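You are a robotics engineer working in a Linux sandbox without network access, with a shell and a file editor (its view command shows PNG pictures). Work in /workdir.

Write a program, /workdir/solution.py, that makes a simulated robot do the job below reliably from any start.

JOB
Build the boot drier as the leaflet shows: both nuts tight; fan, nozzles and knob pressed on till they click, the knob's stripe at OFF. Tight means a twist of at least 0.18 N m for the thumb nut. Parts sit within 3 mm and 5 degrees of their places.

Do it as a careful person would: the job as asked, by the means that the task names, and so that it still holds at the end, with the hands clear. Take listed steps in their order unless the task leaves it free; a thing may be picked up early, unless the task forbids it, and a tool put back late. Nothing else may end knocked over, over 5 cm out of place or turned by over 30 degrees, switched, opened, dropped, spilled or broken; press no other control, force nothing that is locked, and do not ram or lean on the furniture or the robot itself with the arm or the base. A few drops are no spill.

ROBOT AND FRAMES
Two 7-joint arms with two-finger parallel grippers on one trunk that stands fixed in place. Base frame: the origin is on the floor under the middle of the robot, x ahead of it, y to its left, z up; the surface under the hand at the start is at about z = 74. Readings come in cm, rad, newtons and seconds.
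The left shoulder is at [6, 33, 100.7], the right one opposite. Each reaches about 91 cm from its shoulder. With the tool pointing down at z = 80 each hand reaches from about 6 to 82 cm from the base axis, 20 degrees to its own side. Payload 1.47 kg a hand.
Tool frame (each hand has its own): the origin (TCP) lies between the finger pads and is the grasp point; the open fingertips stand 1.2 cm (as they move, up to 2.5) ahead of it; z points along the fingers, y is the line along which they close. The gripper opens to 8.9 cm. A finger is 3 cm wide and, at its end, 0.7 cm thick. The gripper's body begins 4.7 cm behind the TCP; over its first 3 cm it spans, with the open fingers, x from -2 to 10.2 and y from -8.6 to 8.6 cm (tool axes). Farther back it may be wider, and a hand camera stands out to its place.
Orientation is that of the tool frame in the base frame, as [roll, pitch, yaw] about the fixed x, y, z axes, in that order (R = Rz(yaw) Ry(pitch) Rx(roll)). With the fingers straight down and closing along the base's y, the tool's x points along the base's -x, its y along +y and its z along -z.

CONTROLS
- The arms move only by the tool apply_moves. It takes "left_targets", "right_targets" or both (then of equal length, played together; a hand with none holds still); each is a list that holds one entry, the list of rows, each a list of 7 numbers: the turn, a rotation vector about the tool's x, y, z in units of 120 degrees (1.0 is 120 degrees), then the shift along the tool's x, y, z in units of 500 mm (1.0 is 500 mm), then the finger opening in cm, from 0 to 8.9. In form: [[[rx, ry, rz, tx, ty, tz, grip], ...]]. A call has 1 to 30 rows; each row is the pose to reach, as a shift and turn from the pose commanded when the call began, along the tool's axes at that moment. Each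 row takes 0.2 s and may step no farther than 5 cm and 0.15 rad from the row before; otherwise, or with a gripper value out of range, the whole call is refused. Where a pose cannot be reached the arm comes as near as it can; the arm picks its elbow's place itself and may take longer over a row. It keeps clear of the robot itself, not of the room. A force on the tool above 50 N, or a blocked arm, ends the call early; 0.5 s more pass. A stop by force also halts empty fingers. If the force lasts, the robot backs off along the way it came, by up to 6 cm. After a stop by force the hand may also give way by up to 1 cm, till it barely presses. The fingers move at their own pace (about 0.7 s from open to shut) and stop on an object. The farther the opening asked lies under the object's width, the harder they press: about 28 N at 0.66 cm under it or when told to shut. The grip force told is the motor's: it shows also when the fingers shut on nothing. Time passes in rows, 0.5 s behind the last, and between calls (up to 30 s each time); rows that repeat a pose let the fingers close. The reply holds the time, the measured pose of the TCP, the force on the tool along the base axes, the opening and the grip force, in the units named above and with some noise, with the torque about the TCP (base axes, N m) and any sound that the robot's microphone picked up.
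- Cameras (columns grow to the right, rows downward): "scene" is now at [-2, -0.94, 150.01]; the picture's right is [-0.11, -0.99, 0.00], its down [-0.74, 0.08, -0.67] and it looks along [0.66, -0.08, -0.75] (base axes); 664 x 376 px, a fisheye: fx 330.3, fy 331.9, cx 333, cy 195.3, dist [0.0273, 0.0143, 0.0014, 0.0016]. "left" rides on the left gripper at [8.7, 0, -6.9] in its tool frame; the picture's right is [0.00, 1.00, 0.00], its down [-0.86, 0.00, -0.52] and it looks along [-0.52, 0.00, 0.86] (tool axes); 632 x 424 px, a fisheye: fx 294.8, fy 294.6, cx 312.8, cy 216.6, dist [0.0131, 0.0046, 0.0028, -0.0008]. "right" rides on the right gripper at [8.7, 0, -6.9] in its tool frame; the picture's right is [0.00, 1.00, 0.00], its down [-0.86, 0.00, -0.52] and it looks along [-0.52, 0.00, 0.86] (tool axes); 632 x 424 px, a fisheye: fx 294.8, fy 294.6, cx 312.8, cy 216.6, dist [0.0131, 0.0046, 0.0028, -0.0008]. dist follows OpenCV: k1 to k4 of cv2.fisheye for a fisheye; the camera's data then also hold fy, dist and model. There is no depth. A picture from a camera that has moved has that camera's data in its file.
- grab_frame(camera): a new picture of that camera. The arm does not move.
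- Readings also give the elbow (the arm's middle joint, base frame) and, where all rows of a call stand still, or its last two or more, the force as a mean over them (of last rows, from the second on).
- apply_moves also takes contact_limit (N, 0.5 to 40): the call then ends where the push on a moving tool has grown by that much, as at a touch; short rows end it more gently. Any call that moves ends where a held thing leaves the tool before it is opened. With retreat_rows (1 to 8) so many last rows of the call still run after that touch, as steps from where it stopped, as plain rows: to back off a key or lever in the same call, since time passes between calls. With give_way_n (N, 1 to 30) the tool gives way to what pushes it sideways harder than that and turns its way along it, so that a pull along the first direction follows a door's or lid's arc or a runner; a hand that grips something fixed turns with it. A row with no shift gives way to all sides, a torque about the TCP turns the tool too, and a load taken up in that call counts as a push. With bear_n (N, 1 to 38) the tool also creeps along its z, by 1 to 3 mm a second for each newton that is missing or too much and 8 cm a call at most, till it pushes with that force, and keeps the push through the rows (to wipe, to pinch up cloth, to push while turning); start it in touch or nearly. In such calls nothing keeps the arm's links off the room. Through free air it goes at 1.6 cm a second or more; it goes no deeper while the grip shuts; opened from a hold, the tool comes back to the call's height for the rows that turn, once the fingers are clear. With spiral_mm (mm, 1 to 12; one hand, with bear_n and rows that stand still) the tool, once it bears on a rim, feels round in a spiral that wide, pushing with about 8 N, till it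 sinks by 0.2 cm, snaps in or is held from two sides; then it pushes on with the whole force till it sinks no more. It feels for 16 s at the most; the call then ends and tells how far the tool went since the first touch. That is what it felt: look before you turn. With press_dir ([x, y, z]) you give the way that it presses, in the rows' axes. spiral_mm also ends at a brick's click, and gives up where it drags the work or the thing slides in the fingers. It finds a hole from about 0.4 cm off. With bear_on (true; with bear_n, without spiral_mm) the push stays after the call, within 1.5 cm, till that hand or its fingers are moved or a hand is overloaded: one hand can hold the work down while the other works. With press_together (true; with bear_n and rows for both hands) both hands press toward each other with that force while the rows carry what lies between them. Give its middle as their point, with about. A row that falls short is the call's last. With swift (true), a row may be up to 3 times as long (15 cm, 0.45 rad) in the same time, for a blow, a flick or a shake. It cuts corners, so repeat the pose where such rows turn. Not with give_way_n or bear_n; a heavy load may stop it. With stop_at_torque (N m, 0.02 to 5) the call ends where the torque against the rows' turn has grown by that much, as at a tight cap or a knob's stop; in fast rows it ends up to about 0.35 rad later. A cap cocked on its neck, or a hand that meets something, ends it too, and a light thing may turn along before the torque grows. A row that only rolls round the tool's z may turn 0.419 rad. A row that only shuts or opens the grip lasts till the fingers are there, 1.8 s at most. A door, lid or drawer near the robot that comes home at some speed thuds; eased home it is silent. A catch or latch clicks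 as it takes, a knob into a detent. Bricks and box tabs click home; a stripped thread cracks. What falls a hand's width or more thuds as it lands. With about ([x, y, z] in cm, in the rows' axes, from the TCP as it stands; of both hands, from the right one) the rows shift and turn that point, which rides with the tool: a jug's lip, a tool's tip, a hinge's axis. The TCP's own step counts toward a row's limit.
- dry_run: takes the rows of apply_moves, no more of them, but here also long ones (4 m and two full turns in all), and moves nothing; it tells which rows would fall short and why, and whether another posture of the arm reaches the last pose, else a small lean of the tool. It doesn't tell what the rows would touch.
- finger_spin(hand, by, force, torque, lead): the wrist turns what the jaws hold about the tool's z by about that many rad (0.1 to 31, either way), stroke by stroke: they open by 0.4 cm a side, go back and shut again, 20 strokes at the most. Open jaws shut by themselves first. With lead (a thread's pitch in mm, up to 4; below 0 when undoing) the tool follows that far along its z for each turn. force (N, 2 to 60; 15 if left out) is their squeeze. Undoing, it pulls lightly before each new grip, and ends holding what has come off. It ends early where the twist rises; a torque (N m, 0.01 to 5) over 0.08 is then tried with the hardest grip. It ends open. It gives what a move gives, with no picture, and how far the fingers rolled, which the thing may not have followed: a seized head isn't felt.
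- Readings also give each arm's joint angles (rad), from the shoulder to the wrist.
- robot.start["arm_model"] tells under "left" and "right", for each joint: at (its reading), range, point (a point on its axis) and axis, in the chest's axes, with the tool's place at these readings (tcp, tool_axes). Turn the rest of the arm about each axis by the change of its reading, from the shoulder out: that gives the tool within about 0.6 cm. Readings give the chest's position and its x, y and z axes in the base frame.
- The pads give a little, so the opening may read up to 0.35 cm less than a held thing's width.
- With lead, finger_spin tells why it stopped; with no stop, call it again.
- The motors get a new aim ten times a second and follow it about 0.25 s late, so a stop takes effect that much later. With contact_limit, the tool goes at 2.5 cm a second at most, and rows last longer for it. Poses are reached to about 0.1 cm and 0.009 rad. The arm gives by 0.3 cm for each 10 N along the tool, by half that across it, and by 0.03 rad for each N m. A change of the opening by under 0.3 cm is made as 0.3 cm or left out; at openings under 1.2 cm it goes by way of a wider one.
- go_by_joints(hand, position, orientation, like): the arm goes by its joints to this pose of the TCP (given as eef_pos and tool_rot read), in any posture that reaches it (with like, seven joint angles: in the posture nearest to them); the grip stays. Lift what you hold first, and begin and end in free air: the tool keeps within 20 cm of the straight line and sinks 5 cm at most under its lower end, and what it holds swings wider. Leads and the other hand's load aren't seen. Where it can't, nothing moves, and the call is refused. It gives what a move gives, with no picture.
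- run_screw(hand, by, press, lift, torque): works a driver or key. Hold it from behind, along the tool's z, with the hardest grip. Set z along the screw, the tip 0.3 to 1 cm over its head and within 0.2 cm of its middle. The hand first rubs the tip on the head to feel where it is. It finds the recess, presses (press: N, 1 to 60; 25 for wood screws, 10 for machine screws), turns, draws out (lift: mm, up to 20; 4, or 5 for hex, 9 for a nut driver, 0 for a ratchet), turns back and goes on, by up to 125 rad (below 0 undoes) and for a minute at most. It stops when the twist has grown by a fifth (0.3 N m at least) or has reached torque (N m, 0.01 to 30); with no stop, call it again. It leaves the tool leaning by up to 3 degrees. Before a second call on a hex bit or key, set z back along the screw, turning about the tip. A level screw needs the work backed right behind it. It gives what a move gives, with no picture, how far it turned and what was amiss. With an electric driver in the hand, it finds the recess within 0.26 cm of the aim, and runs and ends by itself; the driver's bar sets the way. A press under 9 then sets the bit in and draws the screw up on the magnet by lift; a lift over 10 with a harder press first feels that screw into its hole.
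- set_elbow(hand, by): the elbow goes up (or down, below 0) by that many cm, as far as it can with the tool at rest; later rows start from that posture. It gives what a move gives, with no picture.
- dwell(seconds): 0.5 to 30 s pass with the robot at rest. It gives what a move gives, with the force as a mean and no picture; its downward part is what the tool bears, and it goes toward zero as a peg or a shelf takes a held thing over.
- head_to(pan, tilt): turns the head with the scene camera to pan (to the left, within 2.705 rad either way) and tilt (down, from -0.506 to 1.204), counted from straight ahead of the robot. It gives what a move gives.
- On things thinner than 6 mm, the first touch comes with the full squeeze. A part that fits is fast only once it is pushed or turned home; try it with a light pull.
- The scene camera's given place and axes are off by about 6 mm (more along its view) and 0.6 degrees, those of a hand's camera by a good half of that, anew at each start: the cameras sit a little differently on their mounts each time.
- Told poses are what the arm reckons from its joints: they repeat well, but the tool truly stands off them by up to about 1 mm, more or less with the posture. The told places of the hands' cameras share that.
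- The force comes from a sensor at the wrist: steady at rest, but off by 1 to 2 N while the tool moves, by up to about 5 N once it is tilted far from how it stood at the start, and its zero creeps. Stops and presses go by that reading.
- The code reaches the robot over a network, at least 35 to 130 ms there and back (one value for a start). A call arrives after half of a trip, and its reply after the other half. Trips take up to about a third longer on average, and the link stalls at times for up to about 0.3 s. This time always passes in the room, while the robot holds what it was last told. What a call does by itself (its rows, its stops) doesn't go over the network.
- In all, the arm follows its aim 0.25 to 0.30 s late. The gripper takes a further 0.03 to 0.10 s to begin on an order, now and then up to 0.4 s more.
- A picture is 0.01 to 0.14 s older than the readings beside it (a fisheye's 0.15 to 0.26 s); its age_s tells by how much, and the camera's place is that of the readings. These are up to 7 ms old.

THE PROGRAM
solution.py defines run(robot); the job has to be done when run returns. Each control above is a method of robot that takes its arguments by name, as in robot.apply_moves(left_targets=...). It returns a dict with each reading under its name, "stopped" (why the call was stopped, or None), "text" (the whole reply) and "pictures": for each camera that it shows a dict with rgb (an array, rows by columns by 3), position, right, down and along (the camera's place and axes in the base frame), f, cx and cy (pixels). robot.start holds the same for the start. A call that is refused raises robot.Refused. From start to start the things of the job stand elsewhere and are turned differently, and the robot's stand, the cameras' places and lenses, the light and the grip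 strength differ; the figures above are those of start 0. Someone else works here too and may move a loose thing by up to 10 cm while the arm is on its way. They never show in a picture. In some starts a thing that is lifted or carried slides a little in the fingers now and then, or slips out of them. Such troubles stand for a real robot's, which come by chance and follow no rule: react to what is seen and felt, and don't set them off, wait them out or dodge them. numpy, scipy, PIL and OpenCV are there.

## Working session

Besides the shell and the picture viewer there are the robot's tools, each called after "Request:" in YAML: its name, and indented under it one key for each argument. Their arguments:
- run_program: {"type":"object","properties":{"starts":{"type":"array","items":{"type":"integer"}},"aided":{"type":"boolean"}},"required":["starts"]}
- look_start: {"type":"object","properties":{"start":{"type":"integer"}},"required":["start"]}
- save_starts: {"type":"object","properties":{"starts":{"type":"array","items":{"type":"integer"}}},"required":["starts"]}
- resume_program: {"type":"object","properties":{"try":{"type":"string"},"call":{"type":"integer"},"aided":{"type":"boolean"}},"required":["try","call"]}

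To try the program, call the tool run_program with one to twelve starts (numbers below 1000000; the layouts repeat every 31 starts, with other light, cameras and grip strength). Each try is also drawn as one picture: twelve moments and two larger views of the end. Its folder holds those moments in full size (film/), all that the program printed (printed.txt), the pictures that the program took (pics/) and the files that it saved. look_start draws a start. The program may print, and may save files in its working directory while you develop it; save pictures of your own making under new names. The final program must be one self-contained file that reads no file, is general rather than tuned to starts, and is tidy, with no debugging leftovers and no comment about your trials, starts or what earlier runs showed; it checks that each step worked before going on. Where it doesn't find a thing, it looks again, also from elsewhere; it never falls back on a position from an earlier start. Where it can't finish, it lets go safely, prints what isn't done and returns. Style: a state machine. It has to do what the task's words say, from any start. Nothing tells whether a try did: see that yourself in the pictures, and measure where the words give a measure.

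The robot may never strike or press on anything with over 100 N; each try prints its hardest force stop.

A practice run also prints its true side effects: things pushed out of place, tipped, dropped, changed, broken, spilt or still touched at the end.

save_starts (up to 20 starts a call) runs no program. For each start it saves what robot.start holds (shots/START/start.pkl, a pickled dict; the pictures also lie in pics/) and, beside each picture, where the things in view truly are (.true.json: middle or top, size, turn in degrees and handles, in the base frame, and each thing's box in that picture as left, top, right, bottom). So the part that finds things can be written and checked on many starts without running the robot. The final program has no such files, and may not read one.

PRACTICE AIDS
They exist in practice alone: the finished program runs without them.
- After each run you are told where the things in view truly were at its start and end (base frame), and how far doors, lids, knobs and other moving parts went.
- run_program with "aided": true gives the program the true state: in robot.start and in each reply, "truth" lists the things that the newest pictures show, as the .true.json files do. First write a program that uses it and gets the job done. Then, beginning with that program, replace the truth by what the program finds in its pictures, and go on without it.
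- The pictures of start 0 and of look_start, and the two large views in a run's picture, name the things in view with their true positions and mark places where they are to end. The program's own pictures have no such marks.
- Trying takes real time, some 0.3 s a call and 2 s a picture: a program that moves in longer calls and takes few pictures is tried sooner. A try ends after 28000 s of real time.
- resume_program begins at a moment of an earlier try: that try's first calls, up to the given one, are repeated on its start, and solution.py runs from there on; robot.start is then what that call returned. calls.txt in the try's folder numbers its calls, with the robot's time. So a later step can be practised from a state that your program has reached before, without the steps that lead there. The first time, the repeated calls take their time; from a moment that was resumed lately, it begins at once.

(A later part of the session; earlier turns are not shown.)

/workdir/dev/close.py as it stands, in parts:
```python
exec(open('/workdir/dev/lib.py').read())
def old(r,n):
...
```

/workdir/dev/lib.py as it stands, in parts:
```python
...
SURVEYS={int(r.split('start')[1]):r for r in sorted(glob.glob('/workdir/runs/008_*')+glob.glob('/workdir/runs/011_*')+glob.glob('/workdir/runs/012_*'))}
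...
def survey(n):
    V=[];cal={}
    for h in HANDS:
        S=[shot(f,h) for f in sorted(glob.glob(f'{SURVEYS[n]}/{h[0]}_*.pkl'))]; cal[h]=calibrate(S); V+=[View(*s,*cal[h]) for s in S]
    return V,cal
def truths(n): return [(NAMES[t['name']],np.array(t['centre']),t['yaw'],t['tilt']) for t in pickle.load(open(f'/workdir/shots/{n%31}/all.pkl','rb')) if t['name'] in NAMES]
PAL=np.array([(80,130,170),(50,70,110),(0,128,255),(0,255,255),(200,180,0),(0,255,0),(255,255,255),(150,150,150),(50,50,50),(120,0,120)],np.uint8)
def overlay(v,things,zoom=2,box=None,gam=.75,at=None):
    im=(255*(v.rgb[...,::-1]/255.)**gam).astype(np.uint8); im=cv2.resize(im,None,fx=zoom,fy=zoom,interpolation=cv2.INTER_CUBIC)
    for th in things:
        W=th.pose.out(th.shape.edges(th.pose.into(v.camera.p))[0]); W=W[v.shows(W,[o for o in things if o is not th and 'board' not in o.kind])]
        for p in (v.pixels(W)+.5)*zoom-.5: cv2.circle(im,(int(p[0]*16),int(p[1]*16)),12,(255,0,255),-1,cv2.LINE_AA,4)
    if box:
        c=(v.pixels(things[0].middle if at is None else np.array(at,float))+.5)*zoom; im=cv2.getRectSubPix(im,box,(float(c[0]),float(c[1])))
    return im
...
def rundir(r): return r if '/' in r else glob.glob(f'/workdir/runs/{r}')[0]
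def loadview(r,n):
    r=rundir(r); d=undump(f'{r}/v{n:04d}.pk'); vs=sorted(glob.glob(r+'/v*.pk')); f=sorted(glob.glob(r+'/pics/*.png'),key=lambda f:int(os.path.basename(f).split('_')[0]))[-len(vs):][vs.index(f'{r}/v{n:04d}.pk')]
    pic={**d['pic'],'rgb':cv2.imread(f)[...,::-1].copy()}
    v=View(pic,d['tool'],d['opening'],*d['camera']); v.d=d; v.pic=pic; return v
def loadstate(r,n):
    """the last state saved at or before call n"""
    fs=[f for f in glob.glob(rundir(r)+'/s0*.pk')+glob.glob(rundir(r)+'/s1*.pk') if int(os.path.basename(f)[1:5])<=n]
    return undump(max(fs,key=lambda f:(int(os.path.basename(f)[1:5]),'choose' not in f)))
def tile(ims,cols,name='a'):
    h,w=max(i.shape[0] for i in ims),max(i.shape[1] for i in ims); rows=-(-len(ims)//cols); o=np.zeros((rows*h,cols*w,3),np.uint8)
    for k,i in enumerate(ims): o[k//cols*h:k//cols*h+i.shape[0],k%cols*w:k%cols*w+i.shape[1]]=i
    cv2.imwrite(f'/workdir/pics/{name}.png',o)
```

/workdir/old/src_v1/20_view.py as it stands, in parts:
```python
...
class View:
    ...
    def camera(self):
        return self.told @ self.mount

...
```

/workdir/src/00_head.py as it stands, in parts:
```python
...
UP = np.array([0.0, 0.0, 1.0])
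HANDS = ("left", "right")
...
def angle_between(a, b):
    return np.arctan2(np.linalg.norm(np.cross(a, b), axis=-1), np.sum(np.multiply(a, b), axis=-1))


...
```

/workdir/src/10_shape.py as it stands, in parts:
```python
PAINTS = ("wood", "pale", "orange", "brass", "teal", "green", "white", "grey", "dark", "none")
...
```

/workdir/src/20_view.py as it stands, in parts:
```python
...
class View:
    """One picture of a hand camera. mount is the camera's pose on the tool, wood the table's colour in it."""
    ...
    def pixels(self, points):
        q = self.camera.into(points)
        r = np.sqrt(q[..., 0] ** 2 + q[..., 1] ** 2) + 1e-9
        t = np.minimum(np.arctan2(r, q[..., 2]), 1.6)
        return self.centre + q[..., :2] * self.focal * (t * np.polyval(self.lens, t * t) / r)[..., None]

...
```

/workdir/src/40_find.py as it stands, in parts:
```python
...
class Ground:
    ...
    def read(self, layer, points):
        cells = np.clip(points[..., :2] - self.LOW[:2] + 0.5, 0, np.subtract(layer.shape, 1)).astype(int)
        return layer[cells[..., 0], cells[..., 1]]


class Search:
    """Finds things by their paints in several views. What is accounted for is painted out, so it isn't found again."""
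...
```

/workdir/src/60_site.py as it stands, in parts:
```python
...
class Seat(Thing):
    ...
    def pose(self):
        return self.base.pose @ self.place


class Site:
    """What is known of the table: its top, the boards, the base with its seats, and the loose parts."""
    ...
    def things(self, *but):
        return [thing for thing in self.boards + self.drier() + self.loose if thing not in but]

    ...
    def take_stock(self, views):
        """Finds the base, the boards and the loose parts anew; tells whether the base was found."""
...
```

```bash
cd /workdir && python3 - <<'E'
s=open('dev/lib.py').read()
s=s.replace("v=View(pic,d['tool'],d['opening'],*d['camera'])","v=View(pic,d['tool'],d['opening'],*(d['camera'] or loadstate(r,60).arms[HANDS.index(d['hand'])].camera))")
s+='''
def viewnums(r,a=0,b=9999): return [n for n in sorted(int(f[-7:-3]) for f in glob.glob(rundir(r)+'/v*.pk')) if a<=n<=b]
'''
open('dev/lib.py','w').write(s)
E
cat > /tmp/e.py <<'E'
exec(open('/workdir/dev/lib.py').read())
P=np.array([c for n in range(31) for k,c,y,t in truths(n)]); print(P.min(0),P.max(0), np.hypot(P[:,0]-6,np.abs(P[:,1])-33).max())
r='013_start9'; V=[loadview(r,n) for n in viewnums(r,0,26)]
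_ref=Search.refined
def ref(s,t,tilt):
    v,th=_ref(s,t,tilt)
    if t.kind=='nozzle': print('   ',t.middle,'->',th.middle,'%.0f'%np.degrees(angle_between(th.pose.z,UP)),'%.2f'%v)
    return v,th
Search.refined=ref
_se=Search.seeds
def se(s,k,n,near):
    r=_se(s,k,n,near)
    if k=='nozzle': print('seeds',np.array(r))
    return r
Search.seeds=se
site=Site(); site.take_stock(V)
for t in site.loose: print(t.kind,t.middle)
tile([overlay(v,site.things(),1) for v in V],3)
E
python3 /tmp/e.py
```

```text
[ 31.2 -54.5  74.7] [79.  54.9 82.5] 75.55957914123132
seeds [[ 41.  -25.   75.8]
 [ 40.  -13.   76.8]
 [ 48.  -18.   75.8]
 [ 39.  -16.   76.8]
 [ 88.   63.   77.8]
 [ 86.   61.   83.8]
 [ 84.   59.   89.8]]
    [ 41.15 -24.96  77.3 ] -> [ 41.07 -25.06  77.3 ] 0 0.44
    [ 41.15 -24.96  77.3 ] -> [ 41.06 -25.08  77.3 ] 0 0.44
    [90.59 64.6  75.8 ] -> [90.65 64.85 75.8 ] 90 0.33
    [90.59 64.6  75.8 ] -> [90.79 65.   75.8 ] 90 0.33
    [90.59 64.6  76.7 ] -> [90.29 64.38 76.7 ] 90 0.30
    [90.59 64.6  76.7 ] -> [91.14 64.76 76.01] 78 0.30
    [91.2  64.39 76.7 ] -> [90.31 64.38 76.7 ] 90 0.30
    [91.2  64.39 76.7 ] -> [90.88 64.91 75.7 ] 81 0.31
    [ 47.99 -18.17  77.3 ] -> [ 48.11 -18.03  77.3 ] 0 0.43
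    [ 47.99 -18.17  77.3 ] -> [ 48.09 -18.01  77.3 ] 0 0.43
    [90.59 64.6  76.7 ] -> [90.13 64.36 76.7 ] 90 0.30
    [90.59 64.6  76.7 ] -> [90.58 64.81 75.8 ] 90 0.33
    [90.   64.44 77.3 ] -> [89.56 64.58 77.3 ] 180 0.20
    [90.   64.44 77.3 ] -> [89.76 64.91 76.95] 171 0.20
    [90.   64.44 77.3 ] -> [89.9  64.52 77.3 ] 0 0.26
    [90.   64.44 77.3 ] -> [89.99 64.32 77.11] 26 0.27
    [91.2  64.39 76.7 ] -> [90.15 64.36 76.7 ] 90 0.30
    [91.2  64.39 76.7 ] -> [90.62 64.82 75.8 ] 90 0.33
    [89.75 64.15 78.1 ] -> [89.52 64.08 78.1 ] 0 0.24
    [89.75 64.15 78.1 ] -> [89.67 64.12 77.8 ] 22 0.27
    [90.59 64.6  75.8 ] -> [90.69 64.87 75.8 ] 90 0.31
    [90.59 64.6  75.8 ] -> [91.22 64.99 75.59] 81 0.29
    [90.11 64.94 76.11] -> [90.32 64.7  76.11] 148 0.25
    [90.11 64.94 76.11] -> [90.17 65.51 75.52] 121 0.23
    [91.2  64.39 75.8 ] -> [90.7  64.87 75.8 ] 90 0.31
    [91.2  64.39 75.8 ] -> [91.29 64.98 75.62] 79 0.29
    [91.2  64.39 75.8 ] -> [90.67 64.85 75.8 ] 90 0.32
    [91.2  64.39 75.8 ] -> [91.05 65.04 75.8 ] 90 0.33
    [89.75 64.15 78.1 ] -> [89.16 64.4  78.1 ] 180 0.18
    [89.75 64.15 78.1 ] -> [89.37 64.56 77.65] 176 0.18
    [90.   64.44 76.4 ] -> [90.06 65.05 76.4 ] 180 0.21
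    [90.   64.44 76.4 ] -> [89.96 64.71 76.25] 141 0.24
    [91.2  64.39 77.5 ] -> [89.95 64.19 77.5 ] 90 0.27
    [91.2  64.39 77.5 ] -> [90.56 64.73 76.23] 63 0.35
    [90.59 64.6  77.5 ] -> [89.91 64.24 77.5 ] 90 0.27
    [90.59 64.6  77.5 ] -> [91.03 64.55 76.5 ] 72 0.29
    [ 41.06 -25.    77.12] -> [ 41.1  -25.06  77.12] 164 0.30
    [ 41.06 -25.    77.12] -> [ 41.07 -25.07  76.78] 167 0.31
    [91.2  64.39 77.5 ] -> [89.79 64.27 77.5 ] 90 0.26
    [91.2  64.39 77.5 ] -> [90.45 64.65 76.18] 89 0.31
    [90.59 64.6  77.5 ] -> [89.77 64.25 77.5 ] 90 0.26
    [90.59 64.6  77.5 ] -> [90.42 64.64 76.2 ] 88 0.31
    [90.11 64.94 76.11] -> [89.99 64.72 76.11] 32 0.26
    [90.11 64.94 76.11] -> [90.18 64.97 75.75] 30 0.26
    [ 38.21 -13.99  76.7 ] -> [ 38.25 -14.04  76.7 ] 90 0.33
    [ 38.21 -13.99  76.7 ] -> [ 38.24 -14.01  76.63] 78 0.32
    [ 41.06 -25.    77.12] -> [ 40.96 -25.22  77.12] 16 0.31
    [ 41.06 -25.    77.12] -> [ 41.06 -25.09  77.3 ] 0 0.44
    [ 38.21 -13.99  76.7 ] -> [ 38.2  -14.24  76.7 ] 90 0.40
    [ 38.21 -13.99  76.7 ] -> [ 38.16 -14.27  76.7 ] 90 0.40
    [ 40.99 -25.14  77.3 ] -> [ 41.14 -25.07  77.3 ] 180 0.30
    [ 40.99 -25.14  77.3 ] -> [ 41.12 -25.07  77.01] 174 0.31
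    [90.   64.44 76.4 ] -> [90.36 65.34 76.4 ] 0 0.26
    [90.   64.44 76.4 ] -> [90.03 64.76 76.33] 22 0.28
    [ 47.99 -18.17  77.3 ] -> [ 48.12 -17.93  77.3 ] 180 0.30
    [ 47.99 -18.17  77.3 ] -> [ 48.18 -18.06  76.81] 172 0.29
    [ 40.99 -25.14  76.4 ] -> [ 40.97 -25.19  76.4 ] 180 0.28
    [ 40.99 -25.14  76.4 ] -> [ 41.04 -25.08  76.77] 167 0.30
    [ 38.32 -13.94  76.4 ] -> [ 38.38 -13.73  76.4 ] 180 0.28
    [ 38.32 -13.94  76.4 ] -> [ 38.4  -13.61  77.28] 167 0.27
    [ 47.99 -18.17  76.4 ] -> [ 48.17 -18.17  76.4 ] 180 0.26
    [ 47.99 -18.17  76.4 ] -> [ 48.18 -18.07  76.73] 172 0.29
    [ 38.32 -13.94  77.3 ] -> [ 38.52 -13.4   77.3 ] 0 0.29
    [ 38.32 -13.94  77.3 ] -> [ 38.44 -13.42  76.61] 10 0.26
    [ 38.21 -13.99  75.8 ] -> [ 38.01 -14.17  75.8 ] 90 0.29
    [ 38.21 -13.99  75.8 ] -> [ 38.25 -13.99  76.64] 75 0.32
    [ 41.15 -24.96  78.1 ] -> [ 41.21 -24.88  78.1 ] 0 0.33
    [ 41.15 -24.96  78.1 ] -> [ 41.06 -25.08  77.3 ] 0 0.44
    [ 38.23 -13.96  76.4 ] -> [ 38.37 -13.52  76.4 ] 0 0.27
    [ 38.23 -13.96  76.4 ] -> [ 38.39 -13.53  76.26] 11 0.25
    [ 38.29 -13.8   76.75] -> [ 38.3  -13.89  76.75] 53 0.27
    [ 38.29 -13.8   76.75] -> [ 38.27 -13.97  76.73] 71 0.31
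    [ 38.25 -13.97  76.39] -> [ 38.2  -14.2   76.39] 133 0.27
    [ 38.25 -13.97  76.39] -> [ 38.18 -13.92  75.71] 151 0.21
    [ 47.98 -18.22  76.69] -> [ 48.1  -17.93  76.69] 160 0.24
    [ 47.98 -18.22  76.69] -> [ 48.2  -17.95  76.75] 171 0.29
    [ 48.07 -18.58  76.7 ] -> [ 48.25 -18.72  76.7 ] 90 0.22
    [ 48.07 -18.58  76.7 ] -> [ 48.34 -18.86  76.25] 89 0.19
    [ 38.21 -13.99  75.8 ] -> [ 38.01 -14.32  75.8 ] 90 0.34
    [ 38.21 -13.99  75.8 ] -> [ 38.15 -14.27  76.7 ] 90 0.40
    [ 47.99 -18.17  76.4 ] -> [ 48.15 -17.97  76.4 ] 0 0.29
    [ 47.99 -18.17  76.4 ] -> [ 48.09 -18.01  77.3 ] 0 0.43
    [ 41.11 -24.87  76.7 ] -> [ 40.87 -25.37  76.7 ] 90 0.22
    [ 41.11 -24.87  76.7 ] -> [ 40.65 -25.51  76.17] 116 0.19
    [ 47.98 -18.22  76.69] -> [ 48.07 -18.03  76.69] 20 0.25
    [ 47.98 -18.22  76.69] -> [ 48.1  -18.01  77.3 ] 0 0.43
    [ 48.07 -18.58  76.7 ] -> [ 48.17 -17.35  76.7 ] 90 0.21
    [ 48.07 -18.58  76.7 ] -> [ 48.16 -18.34  76.51] 59 0.20
    [ 47.99 -18.17  78.1 ] -> [ 48.11 -17.9   78.1 ] 0 0.32
    [ 47.99 -18.17  78.1 ] -> [ 48.1  -18.02  77.3 ] 0 0.43
    [ 40.99 -25.14  76.4 ] -> [ 41.02 -25.14  76.4 ] 0 0.30
    [ 40.99 -25.14  76.4 ] -> [ 41.06 -25.08  77.3 ] 0 0.44
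    [ 38.32 -13.94  77.3 ] -> [ 38.47 -13.51  77.3 ] 180 0.25
    [ 38.32 -13.94  77.3 ] -> [ 38.46 -13.58  77.51] 166 0.24
    [ 38.36 -14.04  77.5 ] -> [ 38.4  -14.07  77.5 ] 90 0.28
    [ 38.36 -14.04  77.5 ] -> [ 38.17 -14.27  76.7 ] 90 0.40
    [ 41.11 -24.87  76.7 ] -> [ 40.87 -25.74  76.7 ] 90 0.24
    [ 41.11 -24.87  76.7 ] -> [ 40.77 -25.92  76.16] 84 0.20
    [ 38.36 -14.04  77.5 ] -> [ 38.37 -14.    77.5 ] 90 0.22
    [ 38.36 -14.04  77.5 ] -> [ 38.19 -14.14  76.38] 130 0.31
    [84.84 59.32 89.42] -> [84.48 59.3  89.42] 151 0.14
    [84.84 59.32 89.42] -> [84.53 59.38 89.32] 143 0.13
    [84.84 59.32 89.42] -> [84.49 59.33 89.42] 29 0.16
    [84.84 59.32 89.42] -> [84.58 59.41 89.18] 26 0.16
cover [60.04 31.01 77.15]
long tube [ 64.11 -18.57  82.5 ]
long tube [ 64.08 -25.52  82.5 ]
fan [44.05 22.71 76.6 ]
filter [47.58 35.01 77.13]
filter [37.1  29.86 77.13]
nozzle [ 41.07 -25.06  77.3 ]
nozzle [ 48.09 -18.01  77.3 ]
nozzle [ 38.17 -14.27  76.7 ]
nozzle [90.56 64.73 76.23]
short tube [ 63.21 -36.19  80.  ]
short tube [ 57.09 -18.53  80.  ]
nut [ 57.15 -43.79  74.75]
nut [ 46.84 -31.28  75.65]
knob [ 50.47 -36.35  75.91]
```

View /workdir/pics/a.png

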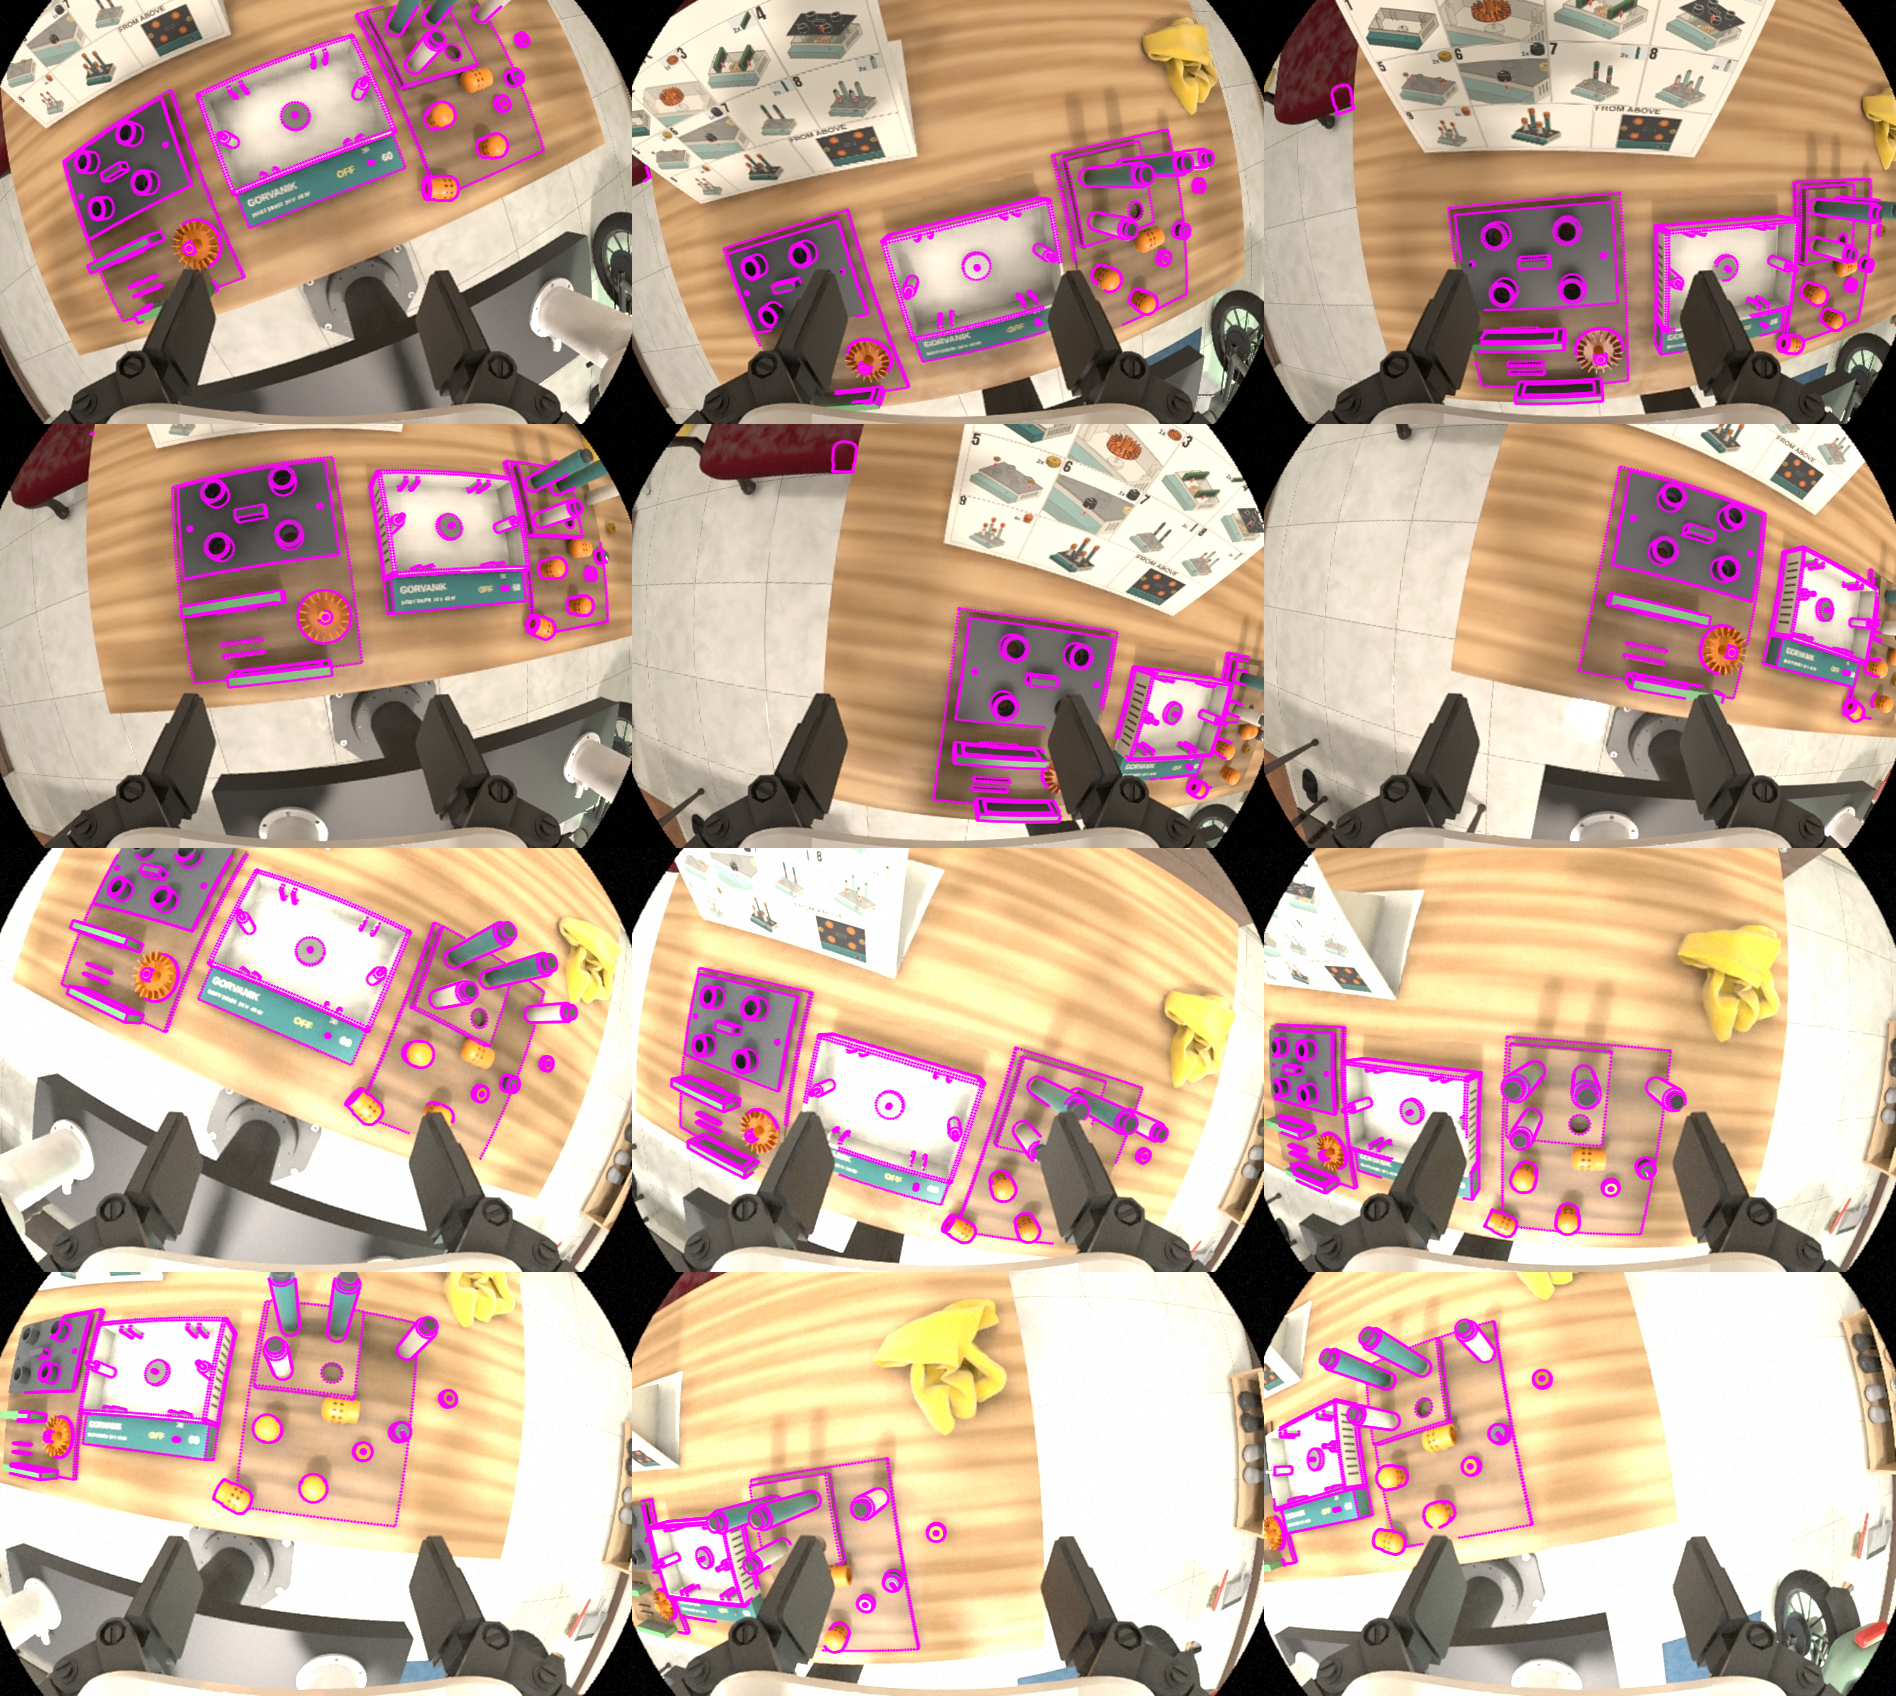

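```bash
cd /workdir && cat > /tmp/f.py <<'E'
exec(open('/workdir/dev/lib.py').read())
r='013_start9'; ns=viewnums(r,0,40); V=[loadview(r,n) for n in ns]
print([a.camera[1] for a in loadstate(r,60).arms])
for k in (6,8,9,11):
    v=V[k]
    for name,p in(('noz',(51.8,-27.2,77.5)),('noz',(48,-18,79)),('nut',(46.7,-31.2,76.4)),('nut',(57,-43.6,75.5)),('table',(45,-50,74)),('board',(42,-33,74.9))):
        u=v.pixels(np.array(p,float)).astype(int)
        if 3<u[0]<628 and 3<u[1]<420: print(k,name,v.rgb[u[1]-2:u[1]+3,u[0]-2:u[0]+3].reshape(-1,3).mean(0).round(),PAINTS[v.paints[u[1],u[0]]],end=' | ')
    print()
tile([x for k in (8,9,11) for x in (V[k].rgb[...,::-1],PAL[V[k].paints])],2)
print('clip share',[ (n,[round(float(np.mean([(v.rgb[...,0]>250).mean() for v in W])),2) for W in (survey(n)[0][:6],survey(n)[0][6:])]) for n in list(SURVEYS)])
E
python3 /tmp/f.py
```

```text
[array([177.55, 126.  ,  78.75]), array([242.24, 181.  , 116.03])]
6 noz [250. 187.  81.] brass | 6 noz [254. 241.  97.] brass | 6 nut [152. 112.  31.] brass | 6 nut [137. 100.  26.] brass | 6 table [254. 205. 130.] pale | 6 board [254. 197. 143.] pale | 
8 noz [242. 187.  91.] wood | 8 noz [255. 249. 157.] brass | 8 nut [233. 226. 111.] brass | 8 nut [52. 45. 36.] pale | 8 table [67. 57. 47.] pale | 8 board [249. 196. 150.] pale | 
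9 noz [244. 217. 119.] brass | 9 noz [254. 251. 112.] brass | 9 nut [168. 122.  35.] brass | 9 nut [150. 110.  31.] brass | 9 table [253. 204. 128.] pale | 9 board [254. 214. 160.] pale | 
11 noz [249. 228. 107.] brass | 11 noz [255. 252.  91.] brass | 11 nut [186. 140.  44.] brass | 11 nut [148. 108.  28.] brass | 11 table [248. 184. 116.] wood | 11 board [254. 222. 165.] pale | 
clip share [(31, [0.0, 0.0]), (32, [0.0, 0.0]), (33, [0.0, 0.0]), (34, [0.0, 0.0]), (35, [0.0, 0.0]), (36, [0.0, 0.0]), (37, [0.0, 0.0]), (38, [0.0, 0.0]), (39, [0.0, 0.0]), (40, [0.0, 0.0]), (41, [0.0, 0.0]), (42, [0.0, 0.01]), (43, [0.0, 0.0]), (44, [0.0, 0.0]), (45, [0.0, 0.0]), (46, [0.0, 0.0]), (47, [0.01, 0.0]), (49, [0.0, 0.0]), (50, [0.0, 0.0]), (51, [0.0, 0.0]), (53, [0.0, 0.0]), (55, [0.06, 0.0]), (56, [0.0, 0.0]), (57, [0.0, 0.0]), (58, [0.0, 0.0]), (59, [0.0, 0.01]), (60, [0.02, 0.0])]
```

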